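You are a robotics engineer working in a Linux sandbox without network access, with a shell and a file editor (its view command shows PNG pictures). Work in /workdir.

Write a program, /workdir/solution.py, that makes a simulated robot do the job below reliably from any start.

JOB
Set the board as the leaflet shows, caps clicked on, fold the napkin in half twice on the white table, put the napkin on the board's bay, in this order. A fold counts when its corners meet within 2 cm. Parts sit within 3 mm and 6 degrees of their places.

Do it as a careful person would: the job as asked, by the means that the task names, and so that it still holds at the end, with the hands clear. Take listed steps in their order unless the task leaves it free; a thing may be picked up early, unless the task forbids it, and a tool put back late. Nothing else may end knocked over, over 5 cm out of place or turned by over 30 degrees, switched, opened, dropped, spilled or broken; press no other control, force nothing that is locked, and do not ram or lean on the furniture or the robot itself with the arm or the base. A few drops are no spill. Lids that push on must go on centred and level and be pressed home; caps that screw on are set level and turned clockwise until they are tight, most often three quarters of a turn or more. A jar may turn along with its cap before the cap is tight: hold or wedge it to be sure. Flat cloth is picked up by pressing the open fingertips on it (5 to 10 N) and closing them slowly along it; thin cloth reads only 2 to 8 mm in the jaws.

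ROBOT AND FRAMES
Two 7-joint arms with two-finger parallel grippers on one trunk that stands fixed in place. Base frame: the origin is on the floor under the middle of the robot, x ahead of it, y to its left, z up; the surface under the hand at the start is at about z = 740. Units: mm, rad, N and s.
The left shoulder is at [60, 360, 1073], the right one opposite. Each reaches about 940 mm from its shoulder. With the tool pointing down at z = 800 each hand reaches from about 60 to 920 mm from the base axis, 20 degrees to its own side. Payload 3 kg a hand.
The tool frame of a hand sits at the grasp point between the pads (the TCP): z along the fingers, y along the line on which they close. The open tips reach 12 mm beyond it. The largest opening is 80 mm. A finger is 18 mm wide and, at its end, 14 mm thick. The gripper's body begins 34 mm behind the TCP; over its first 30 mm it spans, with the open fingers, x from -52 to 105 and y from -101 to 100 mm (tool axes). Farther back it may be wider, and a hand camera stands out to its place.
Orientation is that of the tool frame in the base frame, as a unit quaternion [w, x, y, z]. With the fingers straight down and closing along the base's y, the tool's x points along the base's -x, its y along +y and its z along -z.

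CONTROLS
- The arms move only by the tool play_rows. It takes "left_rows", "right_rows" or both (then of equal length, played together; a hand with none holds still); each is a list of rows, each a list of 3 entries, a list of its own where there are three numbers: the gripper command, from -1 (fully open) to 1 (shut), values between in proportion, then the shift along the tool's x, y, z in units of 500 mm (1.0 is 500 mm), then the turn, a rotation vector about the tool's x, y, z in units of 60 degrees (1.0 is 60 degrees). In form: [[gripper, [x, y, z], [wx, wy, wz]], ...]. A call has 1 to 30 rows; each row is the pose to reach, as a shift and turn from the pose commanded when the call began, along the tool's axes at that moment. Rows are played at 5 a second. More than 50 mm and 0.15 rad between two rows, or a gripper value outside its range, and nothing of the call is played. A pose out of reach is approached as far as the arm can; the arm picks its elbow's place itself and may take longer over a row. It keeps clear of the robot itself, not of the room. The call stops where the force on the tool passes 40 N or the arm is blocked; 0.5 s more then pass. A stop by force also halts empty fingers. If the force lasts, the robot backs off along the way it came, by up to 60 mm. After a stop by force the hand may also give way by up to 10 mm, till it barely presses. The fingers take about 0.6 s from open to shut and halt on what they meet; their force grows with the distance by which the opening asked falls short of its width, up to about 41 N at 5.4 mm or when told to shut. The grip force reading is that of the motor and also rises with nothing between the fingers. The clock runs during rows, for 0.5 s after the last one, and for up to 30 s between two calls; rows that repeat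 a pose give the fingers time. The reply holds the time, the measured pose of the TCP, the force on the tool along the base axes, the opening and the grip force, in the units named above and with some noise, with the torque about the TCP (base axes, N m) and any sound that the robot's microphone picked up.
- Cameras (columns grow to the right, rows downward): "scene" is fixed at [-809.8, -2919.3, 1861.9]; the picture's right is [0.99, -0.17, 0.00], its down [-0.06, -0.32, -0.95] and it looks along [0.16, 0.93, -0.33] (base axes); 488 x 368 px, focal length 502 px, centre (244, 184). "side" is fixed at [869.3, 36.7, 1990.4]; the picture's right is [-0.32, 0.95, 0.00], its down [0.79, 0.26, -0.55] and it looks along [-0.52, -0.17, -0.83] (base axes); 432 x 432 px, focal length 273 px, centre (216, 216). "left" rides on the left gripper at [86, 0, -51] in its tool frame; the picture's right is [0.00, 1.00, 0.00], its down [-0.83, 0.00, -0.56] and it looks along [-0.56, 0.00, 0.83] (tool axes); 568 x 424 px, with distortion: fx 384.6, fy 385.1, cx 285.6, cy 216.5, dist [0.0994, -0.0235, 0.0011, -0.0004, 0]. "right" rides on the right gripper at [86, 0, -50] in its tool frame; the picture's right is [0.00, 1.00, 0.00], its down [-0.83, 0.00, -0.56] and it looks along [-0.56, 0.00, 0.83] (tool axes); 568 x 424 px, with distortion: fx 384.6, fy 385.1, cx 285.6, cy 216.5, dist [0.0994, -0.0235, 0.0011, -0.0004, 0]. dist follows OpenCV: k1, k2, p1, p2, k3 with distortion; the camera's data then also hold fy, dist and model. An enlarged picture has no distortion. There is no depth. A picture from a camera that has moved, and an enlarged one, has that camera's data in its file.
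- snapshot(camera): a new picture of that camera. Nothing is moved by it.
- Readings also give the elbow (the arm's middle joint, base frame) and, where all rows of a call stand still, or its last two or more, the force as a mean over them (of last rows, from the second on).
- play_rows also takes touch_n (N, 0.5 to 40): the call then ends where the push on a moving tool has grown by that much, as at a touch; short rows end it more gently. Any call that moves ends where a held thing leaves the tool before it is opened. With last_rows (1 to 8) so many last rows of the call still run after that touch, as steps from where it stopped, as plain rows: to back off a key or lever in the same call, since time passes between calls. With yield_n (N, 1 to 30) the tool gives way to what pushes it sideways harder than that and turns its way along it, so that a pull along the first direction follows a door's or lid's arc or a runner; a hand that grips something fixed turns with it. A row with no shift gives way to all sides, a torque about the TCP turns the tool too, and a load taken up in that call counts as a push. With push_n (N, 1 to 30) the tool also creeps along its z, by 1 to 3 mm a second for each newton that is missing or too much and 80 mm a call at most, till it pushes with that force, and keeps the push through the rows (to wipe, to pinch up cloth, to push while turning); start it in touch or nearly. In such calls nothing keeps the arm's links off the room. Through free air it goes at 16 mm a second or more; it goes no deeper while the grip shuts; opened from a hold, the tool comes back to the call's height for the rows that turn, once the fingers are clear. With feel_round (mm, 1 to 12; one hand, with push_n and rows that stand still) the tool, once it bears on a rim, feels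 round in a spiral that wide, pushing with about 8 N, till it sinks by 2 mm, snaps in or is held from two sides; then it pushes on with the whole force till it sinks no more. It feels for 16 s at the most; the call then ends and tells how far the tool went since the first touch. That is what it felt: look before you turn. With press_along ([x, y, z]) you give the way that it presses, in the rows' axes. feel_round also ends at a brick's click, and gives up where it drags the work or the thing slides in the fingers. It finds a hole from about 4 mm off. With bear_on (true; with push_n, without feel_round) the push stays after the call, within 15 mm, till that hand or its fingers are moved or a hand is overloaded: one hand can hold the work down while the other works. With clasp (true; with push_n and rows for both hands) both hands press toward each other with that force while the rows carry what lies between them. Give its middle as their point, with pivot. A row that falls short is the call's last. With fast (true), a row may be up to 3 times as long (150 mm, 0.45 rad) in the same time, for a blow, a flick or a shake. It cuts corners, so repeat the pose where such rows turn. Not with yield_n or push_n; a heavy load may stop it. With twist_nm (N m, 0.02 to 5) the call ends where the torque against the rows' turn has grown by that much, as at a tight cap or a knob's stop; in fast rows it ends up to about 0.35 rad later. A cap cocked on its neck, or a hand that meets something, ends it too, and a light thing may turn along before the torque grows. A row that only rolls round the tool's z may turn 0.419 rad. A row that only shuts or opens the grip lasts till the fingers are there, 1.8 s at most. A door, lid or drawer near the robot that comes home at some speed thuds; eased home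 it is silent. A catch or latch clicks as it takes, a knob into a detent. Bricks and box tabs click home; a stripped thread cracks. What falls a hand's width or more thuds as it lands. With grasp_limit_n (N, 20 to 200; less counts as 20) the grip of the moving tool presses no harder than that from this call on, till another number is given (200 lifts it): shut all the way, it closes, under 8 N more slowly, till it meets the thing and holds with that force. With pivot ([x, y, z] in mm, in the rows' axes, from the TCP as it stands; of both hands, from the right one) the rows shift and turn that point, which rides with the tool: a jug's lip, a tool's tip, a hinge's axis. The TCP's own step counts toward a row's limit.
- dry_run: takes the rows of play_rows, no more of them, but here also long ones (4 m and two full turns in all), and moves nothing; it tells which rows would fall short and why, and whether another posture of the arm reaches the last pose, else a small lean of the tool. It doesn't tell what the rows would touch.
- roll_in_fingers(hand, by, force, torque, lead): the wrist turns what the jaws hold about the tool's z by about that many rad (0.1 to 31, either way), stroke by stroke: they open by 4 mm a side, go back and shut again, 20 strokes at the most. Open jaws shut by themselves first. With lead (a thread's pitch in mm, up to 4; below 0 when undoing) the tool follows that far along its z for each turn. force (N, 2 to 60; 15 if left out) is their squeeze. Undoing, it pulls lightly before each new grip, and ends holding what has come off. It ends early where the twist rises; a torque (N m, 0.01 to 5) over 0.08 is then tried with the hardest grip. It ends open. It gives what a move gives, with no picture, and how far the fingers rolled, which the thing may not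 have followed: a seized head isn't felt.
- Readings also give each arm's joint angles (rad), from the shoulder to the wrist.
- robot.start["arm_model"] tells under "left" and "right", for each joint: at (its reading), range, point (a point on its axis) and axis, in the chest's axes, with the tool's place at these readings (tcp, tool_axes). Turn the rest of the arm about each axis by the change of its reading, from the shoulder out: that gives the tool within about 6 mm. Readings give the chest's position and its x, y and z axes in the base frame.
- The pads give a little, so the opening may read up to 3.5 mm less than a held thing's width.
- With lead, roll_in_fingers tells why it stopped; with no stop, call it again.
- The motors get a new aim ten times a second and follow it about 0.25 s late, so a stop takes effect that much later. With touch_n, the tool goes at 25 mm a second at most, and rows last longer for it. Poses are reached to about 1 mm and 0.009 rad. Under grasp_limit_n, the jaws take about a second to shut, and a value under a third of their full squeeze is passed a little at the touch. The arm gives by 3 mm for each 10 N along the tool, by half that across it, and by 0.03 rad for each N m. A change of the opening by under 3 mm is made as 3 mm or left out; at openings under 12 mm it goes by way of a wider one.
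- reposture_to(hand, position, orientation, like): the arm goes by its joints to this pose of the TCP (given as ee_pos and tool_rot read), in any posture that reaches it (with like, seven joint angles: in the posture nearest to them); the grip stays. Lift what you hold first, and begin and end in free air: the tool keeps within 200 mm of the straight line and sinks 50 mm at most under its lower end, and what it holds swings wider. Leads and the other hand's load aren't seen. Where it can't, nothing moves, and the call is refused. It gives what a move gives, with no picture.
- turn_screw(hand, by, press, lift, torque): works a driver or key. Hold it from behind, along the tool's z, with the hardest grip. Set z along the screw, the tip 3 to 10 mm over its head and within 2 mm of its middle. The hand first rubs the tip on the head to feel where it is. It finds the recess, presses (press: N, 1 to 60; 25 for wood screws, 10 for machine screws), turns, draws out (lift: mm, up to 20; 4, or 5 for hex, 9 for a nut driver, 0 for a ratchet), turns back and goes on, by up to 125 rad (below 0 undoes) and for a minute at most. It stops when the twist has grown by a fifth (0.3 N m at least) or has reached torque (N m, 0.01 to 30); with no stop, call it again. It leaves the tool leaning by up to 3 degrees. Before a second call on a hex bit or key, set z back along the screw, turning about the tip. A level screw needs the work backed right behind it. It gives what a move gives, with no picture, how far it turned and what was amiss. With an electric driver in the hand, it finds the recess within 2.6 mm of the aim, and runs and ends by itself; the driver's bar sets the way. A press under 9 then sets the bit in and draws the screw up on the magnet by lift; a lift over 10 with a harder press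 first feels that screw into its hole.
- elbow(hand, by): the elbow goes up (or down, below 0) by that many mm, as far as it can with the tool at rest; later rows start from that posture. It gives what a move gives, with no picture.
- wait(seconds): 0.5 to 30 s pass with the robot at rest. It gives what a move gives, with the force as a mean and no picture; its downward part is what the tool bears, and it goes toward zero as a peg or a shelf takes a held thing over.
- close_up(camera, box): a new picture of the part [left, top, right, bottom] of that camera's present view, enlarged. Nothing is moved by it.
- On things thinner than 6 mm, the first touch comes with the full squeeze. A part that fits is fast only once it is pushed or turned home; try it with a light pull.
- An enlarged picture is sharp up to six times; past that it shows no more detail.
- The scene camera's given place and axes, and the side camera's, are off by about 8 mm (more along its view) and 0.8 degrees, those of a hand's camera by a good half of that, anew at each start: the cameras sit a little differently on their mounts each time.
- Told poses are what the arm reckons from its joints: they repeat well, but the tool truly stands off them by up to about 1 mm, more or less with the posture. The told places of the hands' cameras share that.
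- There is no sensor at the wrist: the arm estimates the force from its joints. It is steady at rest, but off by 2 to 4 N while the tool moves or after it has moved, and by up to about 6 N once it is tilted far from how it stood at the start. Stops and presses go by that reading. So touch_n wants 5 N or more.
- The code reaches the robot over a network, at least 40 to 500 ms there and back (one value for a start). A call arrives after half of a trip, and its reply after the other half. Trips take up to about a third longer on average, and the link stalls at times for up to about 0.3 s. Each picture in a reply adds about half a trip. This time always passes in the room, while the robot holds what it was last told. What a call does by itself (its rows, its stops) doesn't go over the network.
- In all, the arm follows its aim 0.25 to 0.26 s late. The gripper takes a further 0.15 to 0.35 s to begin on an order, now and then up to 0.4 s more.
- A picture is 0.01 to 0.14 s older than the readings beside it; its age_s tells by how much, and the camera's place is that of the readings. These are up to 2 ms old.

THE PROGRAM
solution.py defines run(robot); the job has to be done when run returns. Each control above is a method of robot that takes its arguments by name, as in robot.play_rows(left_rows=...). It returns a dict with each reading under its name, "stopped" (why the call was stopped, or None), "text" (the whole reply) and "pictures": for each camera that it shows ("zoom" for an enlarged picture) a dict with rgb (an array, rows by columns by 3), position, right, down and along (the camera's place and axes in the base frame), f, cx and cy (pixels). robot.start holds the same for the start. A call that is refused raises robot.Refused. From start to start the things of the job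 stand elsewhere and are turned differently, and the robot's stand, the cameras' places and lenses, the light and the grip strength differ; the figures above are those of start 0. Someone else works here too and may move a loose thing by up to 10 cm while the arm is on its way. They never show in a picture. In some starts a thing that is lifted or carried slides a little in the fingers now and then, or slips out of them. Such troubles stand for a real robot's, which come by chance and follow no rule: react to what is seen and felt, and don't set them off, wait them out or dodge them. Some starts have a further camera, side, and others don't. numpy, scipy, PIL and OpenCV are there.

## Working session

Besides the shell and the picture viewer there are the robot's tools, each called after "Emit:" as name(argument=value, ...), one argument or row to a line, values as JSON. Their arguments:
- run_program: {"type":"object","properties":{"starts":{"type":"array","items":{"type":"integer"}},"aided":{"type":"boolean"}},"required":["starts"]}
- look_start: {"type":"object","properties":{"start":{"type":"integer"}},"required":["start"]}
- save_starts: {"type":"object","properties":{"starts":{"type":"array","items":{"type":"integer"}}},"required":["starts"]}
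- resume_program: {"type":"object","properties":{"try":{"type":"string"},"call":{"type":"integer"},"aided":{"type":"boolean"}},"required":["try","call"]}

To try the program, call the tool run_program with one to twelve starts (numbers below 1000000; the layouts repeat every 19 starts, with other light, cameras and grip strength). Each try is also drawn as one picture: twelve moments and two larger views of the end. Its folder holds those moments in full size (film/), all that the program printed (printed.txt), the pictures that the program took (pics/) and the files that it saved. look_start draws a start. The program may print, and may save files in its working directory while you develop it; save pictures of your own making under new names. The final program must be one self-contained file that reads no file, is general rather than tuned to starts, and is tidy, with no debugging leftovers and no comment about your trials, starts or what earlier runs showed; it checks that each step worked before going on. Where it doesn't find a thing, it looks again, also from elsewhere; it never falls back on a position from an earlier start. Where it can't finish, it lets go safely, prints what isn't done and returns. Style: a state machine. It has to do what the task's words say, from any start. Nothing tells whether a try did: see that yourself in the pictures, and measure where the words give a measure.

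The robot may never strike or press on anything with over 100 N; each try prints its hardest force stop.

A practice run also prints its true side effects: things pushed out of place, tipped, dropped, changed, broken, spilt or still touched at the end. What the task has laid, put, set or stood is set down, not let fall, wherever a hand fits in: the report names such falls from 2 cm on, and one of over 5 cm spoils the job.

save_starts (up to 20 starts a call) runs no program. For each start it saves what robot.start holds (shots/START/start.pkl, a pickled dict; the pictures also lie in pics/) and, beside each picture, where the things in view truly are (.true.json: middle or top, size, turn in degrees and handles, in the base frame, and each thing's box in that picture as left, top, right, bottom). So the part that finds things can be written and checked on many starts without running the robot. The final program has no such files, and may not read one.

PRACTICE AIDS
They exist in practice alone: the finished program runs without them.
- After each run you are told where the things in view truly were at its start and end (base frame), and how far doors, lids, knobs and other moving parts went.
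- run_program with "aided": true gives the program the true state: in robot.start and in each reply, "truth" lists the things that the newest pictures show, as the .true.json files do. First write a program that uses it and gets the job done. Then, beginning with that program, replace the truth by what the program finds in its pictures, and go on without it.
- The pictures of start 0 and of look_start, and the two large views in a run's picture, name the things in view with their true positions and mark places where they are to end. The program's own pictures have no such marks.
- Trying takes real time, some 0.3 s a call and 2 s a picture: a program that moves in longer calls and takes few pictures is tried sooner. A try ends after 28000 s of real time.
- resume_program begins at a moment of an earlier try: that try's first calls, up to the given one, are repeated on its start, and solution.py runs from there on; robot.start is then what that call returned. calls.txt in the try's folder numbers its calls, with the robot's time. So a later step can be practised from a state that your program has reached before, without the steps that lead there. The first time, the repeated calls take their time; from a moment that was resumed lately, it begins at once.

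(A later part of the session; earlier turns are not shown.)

```bash
cd /workdir; ls; wc -l src/*; cat build.sh; cat debug.py; cat h_mix.py; cat h_var.py
```

```text
align.pkl
all_truth.txt
base0.py
base1.py
bt.py
build.sh
c1.py
c2.py
cal0.py
cl.py
core.py
cp.py
cs.py
cv.py
debug.py
dev.py
ds.py
ed.py
exp.py
exp2.py
exp3.py
exp4.py
exp5.py
exp6.py
exp7.py
exp8.py
exp9.py
exp_cloth.py
h_cloth.py
h_mix.py
h_track.py
h_var.py
lay.py
layouts.pkl
lg.sh
mklay.py
mont.py
mounts.pkl
par.py
pics
ps.py
ps2.py
runs
shots
sn.py
solution.py
src
src_v2
src_v3
src_v4
src_v5
src_v6
st.sh
start0
t1.py
t10.py
t11.py
t12.py
t13.py
t14.py
t15.py
t16.py
t17.py
t18.py
t19.py
t2.py
t20.py
t21.py
t22.py
t23.py
t24.py
t25.py
t26.py
t27.py
t28.py
t29.py
t3.py
t30.py
t31.py
t4.py
t5.py
t6.py
t7.py
t8.py
t9.py
t_cal.py
t_col.py
t_det.py
t_fit.py
t_ring.py
v
vl.py
zm.py
   58 src/00_head.py
  197 src/10_arms.py
   91 src/20_view.py
  160 src/30_board.py
  326 src/40_parts.py
  140 src/50_room.py
   65 src/60_cloth.py
  180 src/70_work.py
  525 src/75_setting.py
  186 src/80_folding.py
   54 src/90_job.py
 1982 total
#!/bin/bash
# build.sh final | build.sh [hook files]
cd /workdir; cat src/*.py > core.py
if [ "$1" = final ]; then cp core.py solution.py; else
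python - "$@" <<'P'
import sys,re
s=open('core.py').read(); names=''.join('return self.%s\n'%n for n in set(re.findall(r'return self\.(\w+)\n',s)))
open('solution.py','w').write(s+'\nSOURCE = %r\n'%names+open('debug.py').read()+''.join(open(f).read() for f in sys.argv[1:]))
P
fi; python -c "import solution"


# ---- development only
import builtins, pickle, time, traceback, os, re
np.set_printoptions(suppress=True, precision=1, linewidth=220)
def log(*a):
    with open('log.txt', 'a') as f: builtins.print(*a, file=f)
def variant():
    m = re.search(r'start(\d+)', os.getcwd()); return int(m.group(1)) if m else -1
class Spy:
    def __init__(s, r): s.r = r; s.start = r.start; s.Refused = r.Refused; s.n = 0; s.t0 = time.time(); s.job = None; s.truth = {}; s.state = ''
    def __getattr__(s, name):
        def call(**k):
            o = getattr(s.r, name)(**k)
            T = {t['name']: t for t in o.get('truth', [])}; s.truth.update(T)
            if name in ('snapshot', 'close_up'):
                s.n += 1; j = s.job
                o['state'] = {a: b for a, b in j.arms.reading.items() if a not in ('pictures', 'truth', 'text')}; o['cam'] = k['camera']
                o['job'] = dict(state=s.state, mounts=j.mounts, whites=j.whites, board=j.board, places={k: (v.foot, v.axis) for k, v in j.places.items()}, held=j.held and (j.held.foot, j.held.axis), part=j.part and j.part.name, poses={h: j.arms.pose(h) for h in HANDS})
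                pickle.dump(o, open('snap%03d.pkl' % s.n, 'wb')); t = T.get(FULL.get(j.part and j.part.name))
                log('  SHOT', s.n, k['camera'], s.state, *([t['centre'], 'tilt', t.get('tilt')] if t else []), *([np.int32(T['napkin']['own_corners']).tolist()] if 'napkin' in T and len(j.home) >= 7 else []))
            elif name == 'dry_run':
                if 'every row' not in o['text']: log('  dry', o['text'][:200])
            else:
                hs = [h for h in HANDS if h + '_rows' in k or k.get('hand') == h]
                log('  t=%.1f' % o['time'], [len(k.get(h + '_rows', [])) for h in hs][:1], {a: b for a, b in k.items() if 'rows' not in a} or '', *[f"{h[0]} {o[h+'_ee_pos']} F={o[h+'_contact_force']} T={o[h+'_torque']} w={o[h+'_grip_width']} gf={o[h+'_gripper_force']}" for h in hs], *(['STOP ' + o['stopped']] if o['stopped'] else []))
                for l in o['text'].split('\n'):
                    if not l.startswith(('time', 'left_', 'right_', 'chest', 'right joints', 'left joints', 'stopped', 'stops so')): log('     >', l)
            return o
        return call
FULL = {'cup': 'copper cup', 'carafe': 'small carafe', 'stopper': 'carafe stopper', 'glass': 'small martini glass', 'dish': 'olive dish', 'atomiser': 'vermouth atomiser', 'cap': 'atomiser cap'}
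STATES = re.findall(r'return self\.(\w+)\n', SOURCE) + ['find_board', 'recover', 'finish', 'check_board', 'look_at_napkin', 'choose']
def wrap(name):
    f = getattr(Job, name)
    def g(self):
        spy = self.arms.robot; spy.state = name; self.note = ''
        log('STATE', name, self.part.name if self.part else '', 't=%.0f real=%.0f' % (self.arms.reading['time'], time.time() - spy.t0))
        try: n = f(self)
        except Exception as e: log('FAIL', name, repr(e), self.note); raise
        if name == 'calibrate': log('NOTE', self.board, {h: m.round() for h, m in self.mounts.items()})
        if name == 'survey': log('NOTE', {k: np.int32(v.foot[:2].round()).tolist() for k, v in self.places.items()}, [(o.middle[:2].round().tolist(), np.round(o.half).tolist(), round(o.angle)) for o in self.fixed[:1] + self.fixed[3:]])
        if name == 'choose' and n.__name__ == 'approach': log('NOTE', self.part.name, self.plan.hand, self.plan.pick[:5], self.plan.put[:5], self.plan.final, '%.0f' % self.plan.cost)
        if not isinstance(self.note, str) or self.note: log('NOTE', name, self.part and self.part.name, *[np.round(v, 2).tolist() if not isinstance(v, str) else v for v in (self.note if isinstance(self.note, tuple) else [self.note])])
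        return n
    g.__name__ = name; setattr(Job, name, g)
for _n in set(STATES):
    if callable(getattr(Job, _n, None)): wrap(_n)
def run(robot):
    spy = Spy(robot); spy.job = Job(spy)
    try: HOOK(spy.job); spy.job.run()
    except Exception: log(traceback.format_exc()); builtins.print(traceback.format_exc()[-500:])
def probe(self, tag): log('PROBE', tag); self.arms.picture('left')
Job.probe = probe
def HOOK(job): pass
def HOOK(job):
    var = dict(VAR.get(variant(), {})); log('PARAM', var); mode = var.pop('mode', 'cloth')
    job.P = {**Job.P, **BASE, **var}
    if mode == 'full': return
    if mode == 'cloth':
        def survey():
            job.home = list(PARTS); job.surveyed = True
            B = job.board
            job.fixed = [leaflet_obstacle(vec(B[0] + 240, B[1] + 25, 0), 12), Obstacle(on_board(B, 0, -600), TABLE + 112, (600, 480), B[2]), Obstacle(on_board(B, 300, 300), TABLE + 112, (150, 400), B[2])]
            return job.look_at_napkin
        job.survey = survey
        job.check_board = lambda: None
        real = job.drag_into_bay
        if job.P.get('dummy'): job.P['y'] = 310
        def drag_into_bay():
            if job.tries['dummy'] >= job.P.get('dummy', 0): return real()
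            log('STATE dummy'); job.tries['dummy'] += 1
            if job.tries['dummy'] >= job.P['dummy']: job.P['y'] = 250
            arms = job.arms; start = arms.pose('left'); back = level(job.board[2] + 90); start[5] = 0
            job.probe('pinched')
            arms.move('left', at_height(shifted(start, -8 * back), job.P['z']), step=8, cloth=True)
            end = shifted(start, -75 * back)
            arms.move('left', at_height(shifted(end, 25 * back), job.P['z']), step=10, cloth=True)
            arms.move('left', at_height(end, TABLE + 19), step=6, cloth=True)
            arms.grip('left', 18, 26, 26); arms.shift('left', 80 * UP, step=20)
            return job.expect(job.napkin.middle - 60 * back, job.napkin.angle, NAPKIN / 2)
        job.drag_into_bay = drag_into_bay
        recover = job.recover
        job.recover = lambda: recover() if job.tries['trouble'] < 4 else None
        return
    survey0 = job.survey
    def survey():
        n = survey0(); job.home = [p for p in PARTS if p not in mode.split()]
        return n
    job.survey = survey
    job.check_board = lambda: None
    recover = job.recover
    job.recover = lambda: recover() if job.tries['trouble'] < 4 else None
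BASE = dict()
STARTS = [836 + n for n in (0, 2, 3, 5, 7, 8, 10, 14, 15, 16, 17, 18)]
KINDS = [dict(over=4), dict(over=7), dict(over=4, roll=1.2), dict(over=7, roll=1.2)]
VAR = {s: dict(KINDS[i % 4], mode='full') for i, s in enumerate(STARTS)}
```

```bash
cd /workdir; cat src/00_head.py src/10_arms.py src/20_view.py
```

```text
"""Set a martini board as its leaflet shows, fold a napkin twice and lay it in the board's bay.

Lengths are in mm and angles in degrees, in the robot's base frame unless said otherwise.
"""
from collections import Counter
from dataclasses import dataclass

import cv2
import numpy as np
from scipy.optimize import least_squares
from scipy.spatial.transform import Rotation

TABLE = 740.0
UP = np.array([0.0, 0.0, 1.0])


def vec(*values):
    return np.array(values, float)


def norm(v):
    return np.linalg.norm(v, axis=-1)


def unit(v):
    return v / np.maximum(norm(v), 1e-9)[..., None]


def turn(axis, degrees):
    return Rotation.from_euler(axis, degrees, degrees=True).as_matrix()


def heading(v):
    return float(np.degrees(np.arctan2(v[1], v[0])))


def level(degrees):
    """The level unit vector with that heading."""
    return turn("z", degrees)[:, 0]


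def circle(axis, radius):
    """Points on a circle round an axis through the origin."""
    return radius * np.array([level(angle)[:2] for angle in range(0, 360, 20)]) @ np.linalg.svd(axis[None])[2][1:]


def grid(*axes):
    return np.stack(np.meshgrid(*axes, indexing="ij"), -1).reshape(-1, len(axes))


def span(reach, step):
    return np.arange(-reach, reach + step / 2, step)


class Failed(Exception):
    """A step did not work."""


# ---------------------------------------------------------------- the arms
#
# A pose is (x, y, z, yaw, tilt, roll) of the grasp point. With all angles zero the fingers point
# down and close along y, the camera towards the robot; a positive tilt lowers the camera.

HANDS = ("right", "left")
SHOULDERS = {"right": vec(60, -360, 1073), "left": vec(60, 360, 1073)}
YAW_RANGE = {"right": (-105, 190), "left": (-190, 105)}     # from the arm's own heading
PARKED = {"right": vec(420, -580, 1040, 0, 0, 0), "left": vec(420, 580, 1040, 0, 0, 0)}
DOWN = np.diag([-1.0, 1.0, -1.0])
CAMERA = vec(86, 0, -50)
CAMERA_SLANT = 34.0
OPEN = 80.0
STRETCH = (215.0, 712.0)


class Dropped(Failed):
    """What the hand held has left it."""


def pose_of(point, yaw=0.0, tilt=0.0, roll=0.0):
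    return vec(*point, yaw, tilt, roll)


def axes_of(pose):
    return Rotation.from_euler("ZYX", [pose[3], -pose[4], pose[5]], degrees=True).as_matrix() @ DOWN


def shifted(pose, shift):
    return pose + vec(*shift, 0, 0, 0)


def at_height(pose, z):
    return vec(*pose[:2], z, *pose[3:])


def other(hand):
    return HANDS[1 - HANDS.index(hand)]


def arm_heading(hand, point):
    return heading(point[:2] - SHOULDERS[hand][:2])


def stretch(hand, pose):
    """The distance from the shoulder to the wrist."""
    fingers = axes_of(pose)[:, 2]
    flange = pose[:3] - 207 * fingers - SHOULDERS[hand]
    along = flange @ fingers
    return float(np.hypot(along, norm(flange - along * fingers) - 88))


def strain(hand, pose, margin):
    """By how much the arm is stretched or folded too far, with a margin."""
    length = stretch(hand, pose)
    return max(0.0, length + margin - STRETCH[1], STRETCH[0] + margin - length)


def within_reach(hand, pose):
    """The pose, drawn back towards the shoulder as far as the arm's length demands."""
    return shifted(pose, -1.1 * max(0.0, stretch(hand, pose) - STRETCH[1]) * level(arm_heading(hand, pose)))


def camera_pose(point, height, yaw, tilt):
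    """The pose in which the hand's camera looks at a point from that height over it."""
    eye = point + height * (UP - np.tan(np.radians(CAMERA_SLANT + tilt - 4)) * level(yaw))
    return pose_of(eye - axes_of(pose_of(eye, yaw, tilt)) @ CAMERA, yaw, tilt)


def nearer_hand(point):
    return "left" if point[1] > 0 else "right"


def free_yaws(hand, point):
    return arm_heading(hand, point) + np.arange(*YAW_RANGE[hand], 5)


def in_steps(starts, paths, step, swing=7.5):
    """Cut paths of equally many poses into equally many rows; also tells each row's goal."""
    fine, goals, last = {hand: [] for hand in paths}, [], dict(starts)
    for i in range(len(next(iter(paths.values())))):
        changes = {hand: path[i] - last[hand] for hand, path in paths.items()}
        count = int(np.ceil(max(max(norm(c[:3]) / step, norm(c[3:]) / swing, 0.1) for c in changes.values())))
        for hand, change in changes.items():
            fine[hand] += [last[hand] + change * (k + 1) / count for k in range(count)]
            last[hand] = paths[hand][i]
        goals += [i] * count
    return fine, goals


class Arms:
    """The robot's controls in terms of poses."""

    def __init__(self, robot):
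        self.robot = robot
        self.reading = robot.start
        self.yaws = {hand: 0.0 for hand in HANDS}
        self.openings = {hand: OPEN for hand in HANDS}
        self.clicks = 0

    def pose(self, hand):
        w, x, y, z = self.reading[f"{hand}_tool_rot"]
        axes = Rotation.from_quat([x, y, z, w]).as_matrix()
        yaw, pitch, roll = Rotation.from_matrix(axes @ DOWN).as_euler("ZYX", degrees=True)
        self.yaws[hand] += (yaw - self.yaws[hand] + 180) % 360 - 180
        return pose_of(self.reading[f"{hand}_ee_pos"], self.yaws[hand], -pitch, roll)

    def width(self, hand):
        return self.reading[f"{hand}_grip_width"]

    def squeeze(self, hand):
        return self.reading[f"{hand}_gripper_force"]

    def twist(self, hand):
        """How far the upper arm or the forearm is turned; they drift, and in the end run out of range."""
        joints = self.reading[f"{hand}_joint angles"]
        return max(abs(joints[2]), abs(joints[4]))

    def untwist(self, hand, pose):
        """Go to a pose by the joints, into the arm's plain posture."""
        x, y, z, w = Rotation.from_matrix(axes_of(pose)).as_quat().tolist()
        self.reading = self.robot.reposture_to(hand=hand, position=pose[:3].tolist(), orientation=[w, x, y, z],
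                                               like=[0, -0.3, 0, 2.5, 0, 1, 0])
        self.yaws[hand] = pose[3]

    def rows(self, hand, poses, openings=None):
        now = self.pose(hand)
        axes = axes_of(now)
        openings = [self.openings[hand]] * len(poses) if openings is None else openings
        return [[float(1 - 2 * opening / OPEN), (axes.T @ (pose[:3] - now[:3]) / 500).tolist(),
                 (Rotation.from_matrix(axes.T @ axes_of(pose)).as_rotvec() / np.radians(60)).tolist()]
                for pose, opening in zip(poses, openings)]

    def play(self, rows, **options):
        """Play rows for some hands; returns why they stopped, or an empty text."""
        self.reading = self.robot.play_rows(**{f"{hand}_rows": r for hand, r in rows.items()}, **options)
        self.clicks += any(sound in str(self.reading.get("heard")) for sound in ("snap", "click"))
        return self.reading["stopped"] or ""

    def follow(self, paths, step=45.0, cloth=False, **options):
        """Move the hands through their lists of poses together; returns whether a touch ended it."""
        for _ in range(40):
            fine, goals = in_steps({hand: self.pose(hand) for hand in paths}, paths, step)
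            count = min(len(goals), 24)
            stop = self.play({hand: self.rows(hand, poses[:count]) for hand, poses in fine.items()}, **options)
            if "left the tool" in stop:
                if not cloth:
                    raise Dropped("it slipped out of the fingers")
                hand = next(iter(paths))
                count = int(np.argmin(norm(np.array(fine[hand][:count])[:, :3] - self.pose(hand)[:3]))) + 1
            elif "passed its limit" in stop or "blocked" in stop:
                raise Failed(f"the arm met something ({stop})")
            elif stop:
                return True
            elif "out of reach" in self.reading["text"]:
                for hand, poses in fine.items():
                    miss = self.pose(hand) - poses[count - 1]
                    if norm(miss[:3]) > 8 or norm(miss[3:]) > 5:
                        raise Failed(f"the {hand} hand cannot reach its goal")
            if count == len(goals):
                return False
            paths = {hand: path[goals[count]:] for hand, path in paths.items()}
        raise Failed("the move does not come to its end")

    def move(self, hand, *poses, **options):
        return self.follow({hand: poses}, **options)

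    def grip(self, hands, *openings, **options):
        """Open or shut the fingers through the given openings, with the hands at rest."""
        hands = [hands] if isinstance(hands, str) else hands
        rows = [[float(1 - 2 * opening / OPEN), [0, 0, 0], [0, 0, 0]] for opening in openings]
        self.openings.update({hand: openings[-1] for hand in hands})
        return self.play({hand: rows for hand in hands}, **options)

    def grip_pushing(self, hands, force, *openings):
        """The same while pushing down; it is taken up again where a jolt has stopped it."""
        for _ in range(4):
            if "passed its limit" not in self.grip(hands, *openings, push_n=force, grasp_limit_n=200):
                return

    def settle(self, hand):
        self.grip(hand, *[self.openings[hand]] * 2)

    def shift(self, hand, shift, **options):
        return self.move(hand, shifted(self.pose(hand), shift), **options)

    def can_follow(self, hand, poses):
        coarse = in_steps({hand: self.pose(hand)}, {hand: poses}, 400, 80)[0][hand]
        try:
            return "short" not in self.robot.dry_run(**{f"{hand}_rows": self.rows(hand, coarse)})["text"]
        except self.robot.Refused:
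            return False

    def picture(self, hand):
        return self.robot.snapshot(camera=hand)["pictures"][hand]


# ---------------------------------------------------------------- pictures

class View:
    """A hand camera's picture, with the camera's mounting error taken out.

    mount: shift along the camera's axes (mm), turn about them (mrad), focal error (per mille).
    """

    def __init__(self, picture, mount):
        self.picture = picture
        self.rgb = picture["rgb"].astype(np.float32)
        self.height, self.width = self.rgb.shape[:2]
        u, _, vt = np.linalg.svd(np.stack([picture[k] for k in ("right", "down", "along")], 1))
        self.told_axes = u @ vt
        self.remount(mount)
        self.slopes = {}

    def remount(self, mount):
        p = self.picture
        self.eye = p["position"] + self.told_axes @ mount[:3]
        self.axes = self.told_axes @ Rotation.from_rotvec(mount[3:6] / 1000).as_matrix()
        self.focal = vec(p["f"], p.get("fy", p["f"])) * (1 + mount[6] / 1000)

    def project(self, points):
        local = (points - self.eye) @ self.axes
        depth = np.maximum(local[..., 2], 1.0)
        x, y = local[..., 0] / depth, local[..., 1] / depth
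        if "dist" in self.picture:
            k1, k2, p1, p2, k3 = self.picture["dist"]
            rr = np.minimum(x * x + y * y, 2.0)
            k = 1 + rr * (k1 + rr * (k2 + rr * k3))
            x, y = (x * k + 2 * p1 * x * y + p2 * (rr + 2 * x * x),
                    y * k + p1 * (rr + 2 * y * y) + 2 * p2 * x * y)
        return np.stack([x, y], -1) * self.focal + vec(self.picture["cx"], self.picture["cy"])

    def shows(self, pixels):
        """Which pixels lie inside the picture and clear of the open fingers."""
        u, v = pixels[..., 0], pixels[..., 1]
        inside = (u > 3) & (u < self.width - 4) & (v > 3) & (v < self.height - 4)
        x = (u - self.picture["cx"]) / self.focal[0]
        y = (v - self.picture["cy"]) / self.focal[1]
        return inside & ~((y > 0.27) & (abs(x) > 0.27))

    def scale(self, point):
        """Pixels per mm at a point."""
        return self.focal[0] / max((point - self.eye) @ self.axes[:, 2], 1.0)

    def normals(self, points, tangents):
        """Where points of a curve fall in the picture, and the curve's normals there."""
        pixels = self.project(points)
        along = unit(self.project(points + 0.2 * tangents) - pixels)
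        return pixels, np.stack([along[..., 1], -along[..., 0]], -1)

    def slopes_at(self, blur):
        """The picture's slopes along the columns and the rows, and their usual size round each pixel."""
        blur = round(1.25 ** round(np.log(max(blur, 0.8)) / np.log(1.25)), 1)
        if blur not in self.slopes:
            soft = cv2.GaussianBlur(np.log(self.rgb + 30), (0, 0), blur)
            du, dv = (cv2.Sobel(soft, cv2.CV_32F, *d, scale=blur / 8) for d in ((1, 0), (0, 1)))
            usual, window = np.log(norm(np.dstack([du, dv])) + 1e-3), (2 * int(15 * blur) + 1,) * 2
            self.slopes[blur] = du, dv, np.exp(cv2.blur(cv2.blur(usual, window), window))
        return self.slopes[blur]

    def edge_strength(self, points, tangents, blur, relative=False):
        """How clear an edge runs along each point of a curve (0 to 1), and which points are in view.

        With relative, it is weighed against what is round it, so that a faint edge on a plain ground counts.
        """
        pixels, normals = self.normals(points, tangents)
        du, dv, usual = self.slopes_at(blur)
        du, dv = sample(du, pixels), sample(dv, pixels)
        across = norm(du * normals[..., :1] + dv * normals[..., 1:])
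        along = norm(du * normals[..., 1:] - dv * normals[..., :1])
        clear = np.maximum(across - along, 0)
        seen = self.shows(pixels)
        return seen * clear / (clear + (3 * sample(usual, pixels) + 0.01 if relative else 0.1)), seen

    def flat(self, image, xs, ys, z):
        """An image of this view laid on the level plane z (rows along x), and where it is valid."""
        pixels = self.project(grid(xs, ys, [z]).reshape(len(xs), len(ys), 3))
        return sample(image, pixels), self.shows(pixels)


def sample(image, pixels):
    """The image's values at pixels given in an array of any shape."""
    flat = pixels.reshape(-1, 2).astype(np.float32)
    rows = np.resize(flat, (len(flat) // 1024 + 1, 1024, 2))
    values = cv2.remap(image, rows, None, cv2.INTER_LINEAR, borderMode=cv2.BORDER_REPLICATE)
    return values.reshape(-1, *image.shape[2:])[:len(flat)].reshape(pixels.shape[:-1] + image.shape[2:])
```

```bash
cd /workdir; cat src/30_board.py src/40_parts.py
```

```text
# ---------------------------------------------------------------- the board

BOARD_HALF = vec(167.5, 105.0)
BOARD_TOP = TABLE + 21.5
BAY = (-160.0, 30.4, 97.4)
BAY_MIDDLE = vec(-65.0, 0.0)
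BAY_FLOOR = TABLE + 13
BAY_SPOTS = [(-35.0, 10.0), (-105.0, 10.0), (-65.0, -55.0), (-65.0, 65.0)]
RECESS_FLOOR = TABLE + 13
TABLE_CORNER = vec(-205.0, -222.0)      # the white table's near right corner, in the board's axes
RECESSES = {"cup": (125.0, -62.0, 27.0), "glass": (125.0, 65.0, 28.0),
            "dish": (66.0, 5.0, 22.6), "atomiser": (57.7, -74.0, 11.3)}


def on_board(board, x, y, z=BOARD_TOP):
    """A point given in the axes of the board, whose pose is (x, y, heading)."""
    return vec(board[0], board[1], z) + turn("z", board[2]) @ vec(x, y, 0)


def in_board_axes(board, points):
    return (points[..., :2] - board[:2]) @ turn("z", board[2])[:2, :2]


def ground(board, points):
    """The height of the table or the board under the points."""
    x, y = np.moveaxis(in_board_axes(board, points), -1, 0)
    sunk = (x > BAY[0]) & (x < BAY[1]) & (abs(y) < BAY[2])
    on_it = (abs(x) < BOARD_HALF[0]) & (abs(y) < BOARD_HALF[1])
    return np.where(sunk, BAY_FLOOR, np.where(on_it, BOARD_TOP, TABLE))


def board_edges(board, eye):
    """Points and tangents of the board's edges in its own axes, and which are on its outline."""
    a, b = BOARD_HALF
    eye = turn("z", -board[2]) @ (eye - vec(board[0], board[1], 0))
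    outer = [(a, -b), (a, b), (-a, b), (-a, -b)]
    inner = [(BAY[1], -BAY[2]), (BAY[1], BAY[2]), (BAY[0], BAY[2]), (BAY[0], -BAY[2])]
    side_shows = [eye[0] > a, eye[1] > b, eye[0] < -a, eye[1] < -b]
    points, tangents = [], []
    steps = np.linspace(0.03, 0.97, 40)[:, None]
    for corners in (outer, inner):
        for i in range(4):
            z = TABLE + 0.5 if corners is outer and side_shows[i] else BOARD_TOP
            start, end = vec(*corners[i], z), vec(*corners[(i + 1) % 4], z)
            points.append(start + steps * (end - start))
            tangents.append(np.tile(unit(end - start), (len(steps), 1)))
    angles = np.linspace(0, 2 * np.pi, 40, endpoint=False)
    outward = np.stack([np.cos(angles), np.sin(angles), 0 * angles], 1)
    for x, y, radius in RECESSES.values():
        points.append(vec(x, y, BOARD_TOP) + radius * outward)
        tangents.append(np.cross(UP, outward))
    points = np.concatenate(points)
    return points, np.concatenate(tangents), np.arange(len(points)) < 4 * len(steps)


def to_base(board, points):
    return points @ turn("z", board[2]).T + vec(board[0], board[1], 0)


def search_board(views):
    """The rough pose of a dark oblong of the board's size on a light ground, and how well it shows."""
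    step = 4.0
    xs, ys = np.arange(50, 1150, step), np.arange(-800, 800, step)
    total, count = 0.0, 0.0
    for view in views:
        red, green, blue = np.moveaxis(cv2.GaussianBlur(view.rgb, (0, 0), 1.5), -1, 0)
        cloth = (red > 1.7 * green) & (green < 1.12 * blue)
        shade = np.log(np.where(cloth, np.percentile(green, 90), green) + 10)
        shade, valid = view.flat(np.float32(shade), xs, ys, BOARD_TOP - 4)
        total, count = total + shade * valid, count + valid
    known = np.float32(count > 0)
    shade = np.float32(total / np.maximum(count, 1))
    offsets = grid(span(220, step), span(220, step))
    side = len(span(220, step))
    best = (-1.0, None)
    for angle in span(30, 3):
        local = offsets @ turn("z", angle)[:2, :2]
        contrasts = []
        for axis, sign in ((0, 1), (0, -1), (1, 1), (1, -1)):
            out = sign * local[:, axis] - BOARD_HALF[axis]
            beside = abs(local[:, 1 - axis]) < BOARD_HALF[1 - axis]
            means = []
            for band in ((out > 3) & (out < 16), (out < -3) & (out > -16)):
                kernel = np.float32(band & beside).reshape(side, side) / (band & beside).sum()
                seen = cv2.filter2D(known, -1, kernel)
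                means.append(np.where(seen > 0.4, cv2.filter2D(shade, -1, kernel) / np.maximum(seen, 0.4), np.nan))
            contrasts.append(np.tanh(np.nan_to_num(means[0] - means[1])))
        score = np.mean(contrasts, 0)
        i, j = np.unravel_index(score.argmax(), score.shape)
        if score[i, j] > best[0]:
            best = (float(score[i, j]), vec(xs[i], ys[j], angle))
    return best[1], best[0]


def rising_edges(view, points, tangents, reach):
    """For each point of the board's edges: the strongest dark-to-light step outward, within reach."""
    pixels, normals = view.normals(points, tangents)
    outward = view.project(points + 0.2 * np.cross(tangents, UP)) - pixels
    normals = normals * np.sign((normals * outward).sum(1))[:, None]
    offsets = span(np.ceil(reach) + 1, 0.5)
    lines = pixels[:, None] + normals[:, None] * offsets[:, None]
    sideways = np.stack([-normals[:, 1], normals[:, 0]], 1)[:, None]
    grey = cv2.GaussianBlur(view.rgb.mean(2), (0, 0), 0.7)
    values = np.mean([sample(grey, lines + k * sideways) for k in span(2, 1)], 0)
    rise = values[:, 2:] - values[:, :-2]
    rows, peak = np.arange(len(rise)), rise[:, 1:-1].argmax(1) + 1
    before, top, after = (rise[rows, peak + k] for k in (-1, 0, 1))
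    shift = offsets[peak + 1] + 0.25 * (before - after) / np.minimum(before - 2 * top + after, -1e-6)
    good = view.shows(pixels) & (top >= before) & (top >= after) & (top > 0.08 * values.mean(1) + 1)
    return (pixels + normals * shift[:, None])[good], normals[good], good


def fit_board(views, board, mount=None, reaches=(14, 6, 3, 1.5, 1)):
    """Fit the board's pose to its edges, and with a first guess of it the camera's mount too.

    Returns the pose, the mount and the share of the edge points in view that fit.
    """
    guess = np.r_[board, [] if mount is None else mount]
    start = guess.copy()
    slack = vec(100, 100, 30, 10, 10, 18, 25, 25, 25, 20)[:len(guess)]
    share = 0.0
    for reach in reaches:
        matches, in_view = [], 0
        for view in views:
            points, tangents, outline = board_edges(guess, view.eye)
            if reach > 4:
                points, tangents = points[outline], tangents[outline]
            placed = to_base(guess, points)
            pixels_per_mm = view.focal[0] / (view.eye[2] - BOARD_TOP)
            found, normals, good = rising_edges(
                view, placed, tangents @ turn("z", guess[2]).T, max(2, reach * pixels_per_mm))
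            matches.append((view, points[good], found, normals, pixels_per_mm))
            in_view += view.shows(view.project(placed)).sum()

        def misses(values):
            out = []
            for view, points, found, normals, pixels_per_mm in matches:
                if mount is not None:
                    view.remount(values[3:])
                out.append(((view.project(to_base(values, points)) - found) * normals).sum(1) / pixels_per_mm)
            return np.concatenate(out)

        def costs(values, scale=max(0.2, reach / 8)):
            scaled = misses(values) / scale
            return np.r_[np.sign(scaled) * np.sqrt(np.log1p(scaled ** 2)), 3 * (values - start) / slack]

        guess = least_squares(costs, guess).x
        share = (abs(misses(guess)) < 0.7).sum() / max(in_view, 30)
    return guess[:3], guess[3:], share


def fit_mount(views, board):
    """The same for an unknown mount; edges near the board may mislead a wide search, so narrower ones follow."""
    for first in (14, 8, 5):
        fit = fit_board(views, board, np.zeros(7), (first, min(first, 6), 3, 1.5, 1))
        if fit[2] > 0.6:
            break
    return fit


# ---------------------------------------------------------------- the parts

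# Colours after white balance: ranges of hue, saturation and value.
COLOURS = {
    "copper": [((3, 22), (0.54, 1), (0.04, 2))],
    "olive": [((62, 78), (0.42, 1), (0.08, 0.9))],
    "liquid": [((47, 66), (0.12, 0.36), (0.5, 1.3))],
    "green": [((80, 165), (0.2, 1), (0.08, 0.9))],
    "gold": [((34, 50), (0.5, 1), (0.12, 2)), ((36, 85), (0.15, 1), (1.1, 2.5))],
    "wood": [((17, 32), (0.3, 0.68), (0.15, 1.05))],
    "black": [((-60, 300), (0, 0.22), (0, 0.55))],
    "red": [((-25, 2), (0.25, 1), (0.06, 1.2))],
}


@dataclass
class Part:
    """A solid of revolution, measured from the middle of its foot."""
    name: str
    profile: list       # (radius, height) up its outside
    rings: list         # (radius, height) of the circles that show as edges
    patches: list       # (colour, height, radius) of discs that show that colour from above
    grip_height: float
    host: str = ""      # the part that takes it, if not a recess of the board
    seat_z: float = RECESS_FLOOR        # height of its foot when it is home
    depth: float = 8.5                  # how far it sinks into its seat
    click_force: float = 0.0
    clear: bool = False
    least_match: float = 0.28           # below this, what a close picture shows is not the part
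    slants: tuple = (0.0,)              # by how much its axis rises when it lies

    @property
    def height(self):
        return self.profile[-1][1]

    @property
    def radius(self):
        return max(r for r, _ in self.profile)

    @property
    def grip_width(self):
        return 2 * self.radius_at(self.grip_height)

    @property
    def steady(self):
        """The lean from which it surely comes back to stand."""
        return 0.55 * np.degrees(np.arctan2(self.profile[0][0], 0.55 * self.height))

    def radius_at(self, height):
        radii, heights = np.transpose(self.profile)
        return np.interp(height, heights, radii, left=0, right=0)

    def resting(self, axis):
        """The place with that axis in which it touches the level 0, with its middle over the origin."""
        radii, heights = np.transpose(self.profile)
        rise = (radii * norm(axis[:2]) - (heights - self.height / 2) * axis[2]).max()
        return Place(rise * UP - self.height / 2 * axis, axis)

    def resting_places(self, headings):
        lying = [turn("z", a) @ turn("y", -slant)[:, 0] for a in headings for slant in self.slants]
        return [self.resting(axis) for axis in [UP] + [-UP] * (self.height < 3 * self.radius) + lying]


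@dataclass
class Place:
    """Where a part's foot is, and which way its top points."""
    foot: np.ndarray
    axis: np.ndarray

    def point(self, height):
        return self.foot + height * self.axis

    @property
    def upright(self):
        return self.axis[2] > 0.99


# In the leaflet's order.
PARTS = {part.name: part for part in [
    Part("cup", [(26, 0), (28, 42)], [(25.3, 0.5), (27.9, 42), (26.4, 42)], [("copper", 42, 24)], 30,
         slants=(2.7,)),
    Part("carafe", [(20.3, 0), (20.3, 47), (8.5, 67), (8.5, 88)], [(20.4, 2), (18.5, 45.5), (8.4, 88), (6.5, 88)],
         [("liquid", 44.5, 16)], 78, host="cup", seat_z=RECESS_FLOOR + 4, depth=38, clear=True),
    Part("stopper", [(5, 0), (6, 2), (6, 12), (11, 12.1), (11, 22), (9, 24)],
         [(5.3, 0.4), (11, 12.1), (11, 22), (9, 24)], [("wood", 23, 9)], 20,
         host="carafe", seat_z=RECESS_FLOOR + 81, depth=12, click_force=26, least_match=0.2,
         slants=(0.0, 26.3)),
    Part("glass", [(27, 0), (27, 2), (3.5, 8), (3.5, 55), (19, 65), (29, 87), (29, 112)],
         [(28.7, 112.2), (27.5, 112.2), (26.8, 1)], [], 98, clear=True),
    Part("dish", [(21.6, 0), (21.6, 6), (24, 27)], [(23.9, 27), (20.6, 0.6)], [("olive", 20, 13)], 25),
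    Part("atomiser", [(10.3, 0), (10.3, 58), (7.5, 58.1), (7.5, 67), (5, 67.1), (5, 77)],
         [(10.3, 0), (10.3, 14.4), (10.3, 46.4), (10.3, 57.4), (7.5, 58.1), (7.5, 65.9), (5, 75.9)],
         [("gold", 70, 4), ("green", 54, 10)], 49),
    Part("cap", [(10.4, 0), (10.4, 23), (9.4, 24)], [(8.2, 0), (10.4, 0.8), (10.4, 23.5), (9.4, 24.5)],
         [("gold", 22, 9)], 19, host="atomiser", seat_z=RECESS_FLOOR + 58, depth=19, click_force=15),
]}


def colour_mask(view, white, colour):
    hsv = cv2.cvtColor(np.float32(cv2.GaussianBlur(view.rgb, (0, 0), 0.8) / white), cv2.COLOR_RGB2HSV)
    hsv[..., 0] = (hsv[..., 0] + 60) % 360 - 60
    masks = [cv2.inRange(hsv, *map(tuple, np.float64(ranges).T)) for ranges in COLOURS[colour]]
    return np.float32(np.any(masks, 0))


def table_colour(views, board):
    """The colour in which a camera shows the white table round the board."""
    colours = []
    for view in views:
        points, tangents, outline = board_edges(board, view.eye)
        pixels = view.project(to_base(board, (points + 14 * np.cross(tangents, UP))[outline]))
        colours.append(sample(view.rgb, pixels)[view.shows(pixels)])
    colours = np.concatenate(colours)
    return np.median(colours[colours[:, 1] >= np.median(colours[:, 1])], 0)


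def contour(part, foot, axis, eye):
    """Points and tangents of the part's edges and outline as seen from eye, relative to its foot."""
    rise = (eye - foot) @ axis
    flat = eye - foot - rise * axis
    front = unit(flat + vec(1e-6, 2e-6, 0))
    side = np.cross(axis, front)
    points, tangents = [], []
    for radius, height in part.rings:
        angles = np.linspace(0, 2 * np.pi, int(20 + 1.5 * radius), endpoint=False)[:, None]
        outward = np.cos(angles) * front + np.sin(angles) * side
        points.append(radius * outward + height * axis)
        tangents.append(np.cross(axis, outward))
    for (r0, h0), (r1, h1) in zip(part.profile, part.profile[1:]):
        cosine = (r0 + (r1 - r0) / (h1 - h0) * (rise - h0)) / max(norm(flat), 1e-6)
        count = int((h1 - h0) * norm(flat) / norm(eye - foot) / (3 if part.clear else 2))
        if abs(cosine) < 0.9 and count:
            for sign in (-1, 1):
                outward = cosine * front + sign * np.sqrt(1 - cosine ** 2) * side
                start, end = r0 * outward + h0 * axis, r1 * outward + h1 * axis
                points.append(start + (np.arange(count)[:, None] + 0.5) / count * (end - start))
                tangents.append(np.tile(unit(end - start), (count, 1)))
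    points, tangents = np.concatenate(points), np.concatenate(tangents)
    if part.clear:
        return points, tangents
    rays = points[:, None] + unit(eye - foot - points)[:, None] * np.geomspace(1, 80, 24)[:, None]
    heights = rays @ axis
    hidden = (norm(rays - heights[..., None] * axis) < part.radius_at(heights) - 0.3).any(1)
    return points[~hidden], tangents[~hidden]


def match(view, part, foot, axis, shifts, blur):
    """How well the part's contour matches the picture for each shift of it; blur is in mm."""
    points, tangents = (a[::1 + len(a) // 400] for a in contour(part, foot, axis, view.eye))
    pixels_per_mm = view.scale(foot + axis * part.height / 2)
    strength, seen = view.edge_strength(foot + shifts[:, None] + points, tangents, blur * pixels_per_mm)
    return strength.sum(1) / np.maximum(seen.sum(1), 0.6 * len(points))


def coverage(view, part, place, shifts=np.zeros((1, 3)), blur=0.3, most=400):
    """A stricter match, to tell a part from other things: it is high only if every piece of the contour shows."""
    points, tangents = contour(part, place.foot, place.axis, view.eye)
    pixels, pixels_per_mm = view.project(place.foot + points), view.scale(place.point(part.height / 2))
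    size = 0.2 * np.hypot(part.height, 2 * part.radius) * pixels_per_mm
    pieces = np.unique(np.round((pixels - pixels.mean(0)) / size), axis=0, return_inverse=True)[1].ravel()
    used = np.argsort(pieces, kind="stable")[::1 + len(points) // most]
    members = np.float32(pieces[used, None] == np.unique(pieces[used]))
    strength, _ = view.edge_strength(place.foot + shifts[:, None] + points[used], tangents[used],
                                     blur * pixels_per_mm, relative=True)
    weights = np.minimum(np.bincount(pieces), 6)[np.unique(pieces[used])]
    return np.exp(np.log(strength @ members / members.sum(0) + 0.02) @ weights / weights.sum()) - 0.02


def fit_place(view, part, foot, axis=UP, reach=6.0, finest=0.1):
    """Slide the part's contour over the table to where it matches best. Returns the foot and the match."""
    while True:
        step = reach / 6
        shifts = grid(span(reach, step), span(reach, step), [0])
        scores = match(view, part, foot, axis, shifts, max(0.6 * step, 0.2))
        foot = foot + shifts[scores.argmax()]
        if step <= finest:
            return foot, float(scores.max())
        reach = 1.8 * step


def fit_pose(views, part, foot, axis, shifts, turns, pivot, doubt=0.02):
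    """Move the part's contour to where it matches the pictures best.

    It may be shifted by about each of the vectors in shifts, and turned round pivot by about each of the
    rotation vectors in turns (degrees); doubt is the loss in match that going so far costs.
    Returns the foot, the axis and the match.
    """
    moves = np.array([[*shift, 0, 0, 0] for shift in shifts] + [[0, 0, 0, *np.radians(t)] for t in turns])
    noise = np.random.default_rng(0).standard_normal((14, 300, len(moves)))
    noise[:, 0] = 0
    mean, spread = np.zeros(len(moves)), np.eye(len(moves))

    def moved(amounts, points):
        change = np.atleast_2d(amounts @ moves)
        turned = Rotation.from_rotvec(change[:, 3:]).as_matrix()
        return pivot + change[:, None, :3] + (points - pivot) @ turned.transpose(0, 2, 1), turned

    for draws in noise:
        trials = mean + draws @ spread.T
        (there,), (turned,) = moved(mean, foot[None])
        scores = 0.0
        for view in views:
            points, tangents = contour(part, there[0], turned @ axis, view.eye)
            placed, turnings = moved(trials, foot + points @ turned)
            pixels = view.project(placed)
            blur = min(6.0, 0.3 * np.median(norm(pixels - pixels[0])))
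            strength, seen = view.edge_strength(placed, tangents @ turned @ turnings.transpose(0, 2, 1), blur)
            scores = scores + strength.sum(1) / max(seen[0].sum(), 0.3 * len(points)) / len(views)
        best = trials[np.argsort(doubt * (trials ** 2).sum(1) - scores)[:30]]
        spread = np.linalg.cholesky(0.7 * np.cov(best.T) + 0.3 * spread @ spread.T)
        mean = best.mean(0)
    (there,), (turned,) = moved(mean, foot[None])
    return there[0], turned @ axis, float(scores[0])


def disc(radius, step):
    offsets = grid(span(np.ceil(radius / step) * step, step), span(np.ceil(radius / step) * step, step))
    inside = np.float32(norm(offsets) <= radius)
    side = int(np.sqrt(len(inside)))
    return inside.reshape(side, side) / inside.sum()


def likeness(view, white, part, xs, ys, z):
    """For each place on a grid: how much a part standing there at height z agrees with the picture's colours."""
    step = xs[1] - xs[0]
    if not part.patches:
        radius, height = np.mean(part.rings[:2], 0)
        shade = np.log(view.rgb[..., 1] + 10)
        width = 2 * int(max(2, 1.5 * view.focal[0] / (view.eye[2] - z - height))) + 1
        lines = cv2.morphologyEx(shade, cv2.MORPH_BLACKHAT, np.ones((width, width)))
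        lines, valid = view.flat(cv2.dilate(np.tanh(5 * lines), np.ones((3, 3))), xs, ys, z + height)
        angles = np.linspace(0, 2 * np.pi, 200)
        half = int(radius / step) + 2
        ring = np.zeros((2 * half + 1, 2 * half + 1), np.float32)
        ring[tuple(np.int32(np.round(half + radius / step * vec(np.cos(angles), np.sin(angles)))))] = 1
        lines = lines * valid
        return cv2.filter2D(lines, -1, ring / ring.sum()) - cv2.filter2D(lines, -1, disc(radius + 10, step))
    score = 1.0
    for (colour, height, radius), least in zip(part.patches, (0, 0.1)):
        mask, valid = view.flat(colour_mask(view, white, colour), xs, ys, z + height)
        mask = mask * valid
        share = cv2.filter2D(mask, -1, disc(radius, step))
        around = cv2.filter2D(mask, -1, disc(2 * part.radius + 20, step))
        score = score * np.maximum(share - around, least)
    return score ** (1 / len(part.patches))


def sightings(view, white, part, xs, ys, z=TABLE):
    """Likely places of a standing part in one picture, as (score, foot)."""
    scores = cv2.GaussianBlur(np.float32(likeness(view, white, part, xs, ys, z)), (0, 0), 0.7)
    found = []
    while len(found) < 5 and scores.max() > 0.12:
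        i, j = np.unravel_index(scores.argmax(), scores.shape)
        foot, fit = fit_place(view, part, vec(xs[i], ys[j], z), reach=9.0, finest=0.5)
        found.append((float(scores[i, j]) * fit, foot))
        cv2.circle(scores, (int(j), int(i)), 8, 0, -1)
    return found


def tint(views, white, part, spots):
    """How much of its own colours the pictures show of a part that stands or lies on these spots (0 to 1)."""
    if not part.patches:
        return np.ones(len(spots))
    discs = [(min(part.radius, part.height / 2), max(part.radius, part.height / 2))]
    discs += [(height, part.radius) for _, height, _ in part.patches]
    shares = []
    for view in views:
        mask = np.max([colour_mask(view, white, colour) for colour, _, _ in part.patches], 0)
        if part.patches[0][0] == "wood":
            yellow = np.maximum(view.rgb @ np.float32(vec(0, 1, -1) / white), 0)
            mask = mask * (cv2.blur(yellow, (5, 5)) > 1.4 * cv2.blur(yellow, (121, 121)))
        sizes = [2 + 2 * int(0.7 * radius * view.scale(spots.mean(0))) for _, radius in discs]
        shares.append([sample(cv2.blur(mask, (size, size)), view.project(spots + height * UP))
                       for size, (height, _) in zip(sizes, discs)])
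    return np.minimum(5 * np.min(shares, 0).max(0), 1)


def settled(part, place, board):
    """The place as it must be if the part rests freely on the table or the board; None if it does not."""
    middle = place.point(part.height / 2)
    rest = max(part.resting_places([heading(place.axis)]), key=lambda rest: rest.axis @ place.axis)
    rest = Place(rest.foot + vec(*middle[:2], ground(board, middle)), rest.axis)
    alike = rest.axis @ place.axis > (0.99 if part.height > 25 else 0.97)
    return rest if alike and norm(rest.point(part.height / 2) - middle) < 4 else None


def right_way_round(view, cap, place):
    """Evidence that the cap points as believed: its shut end looks plain, its mouth does not."""
    mouth_shows = (view.eye - place.foot) @ place.axis < 0
    end = place.point(0 if mouth_shows else cap.height)
    offsets = np.concatenate([circle(place.axis, radius) for radius in (2, 4, 6, 8, 8.7)])
    shade = sample(np.log(view.rgb[..., :2].sum(2) + 20), view.project(end + offsets))
    low, high = np.percentile(shade - offsets @ np.linalg.lstsq(offsets, shade, rcond=1e-6)[0], (10, 85))
    return min(high - low - 0.38, 0.3) * (1 if mouth_shows else -1)


def scan(views, white, part, board, near, reach):
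    """Likely places of a part that may stand or lie anywhere near a point, as (match, place), best first."""
    step = max(2.5, part.radius / 5)
    spots = vec(*near[:2], 0) + grid(span(reach, step), span(reach, step), [0])
    spots[:, 2] = ground(board, spots)
    tints = tint(views, white, part, spots) * (in_board_axes(board, spots) > TABLE_CORNER).all(1)
    tints[norm(spots - on_board(board, *RECESSES["atomiser"][:2])) < 12] = 0    # that hole looks like a small part
    spots, tints = spots[tints > 0.3], tints[tints > 0.3]
    rough = []
    for tile in np.unique(spots[:, :2] // 70, axis=0):
        inside = (spots[:, :2] // 70 == tile).all(1)
        middle = spots[inside].mean(0)
        for rest in part.resting_places(range(0, 360, 15)):
            place, shifts = Place(middle + rest.foot, rest.axis), spots[inside] - middle
            scores = tints[inside] * np.mean([coverage(v, part, place, shifts, 0.55 * step, 60) for v in views], 0)
            rough.append((scores.max(), Place(spots[inside][scores.argmax()] + rest.foot, rest.axis)))
    rough.sort(key=lambda guess: -guess[0])
    tried, found = [], []
    for _, place in rough:
        middle = place.point(part.height / 2)
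        if len(tried) < 14 and not any(norm(middle - m) < part.radius and place.axis @ a > 0.8 for m, a in tried):
            tried.append((middle, place.axis))
            turns = np.linalg.svd(place.axis[None])[2][1:] * 8
            foot, axis, _ = fit_pose(views, part, place.foot, place.axis, np.eye(3) * 3, turns, middle, 0.004)
            score = np.mean([coverage(view, part, Place(foot, axis)) for view in views])
            rest = settled(part, Place(foot, axis), board)
            found.append((score, rest) if rest else (0.8 * score, Place(foot, axis)))
    return sorted(found, key=lambda guess: -guess[0])
```

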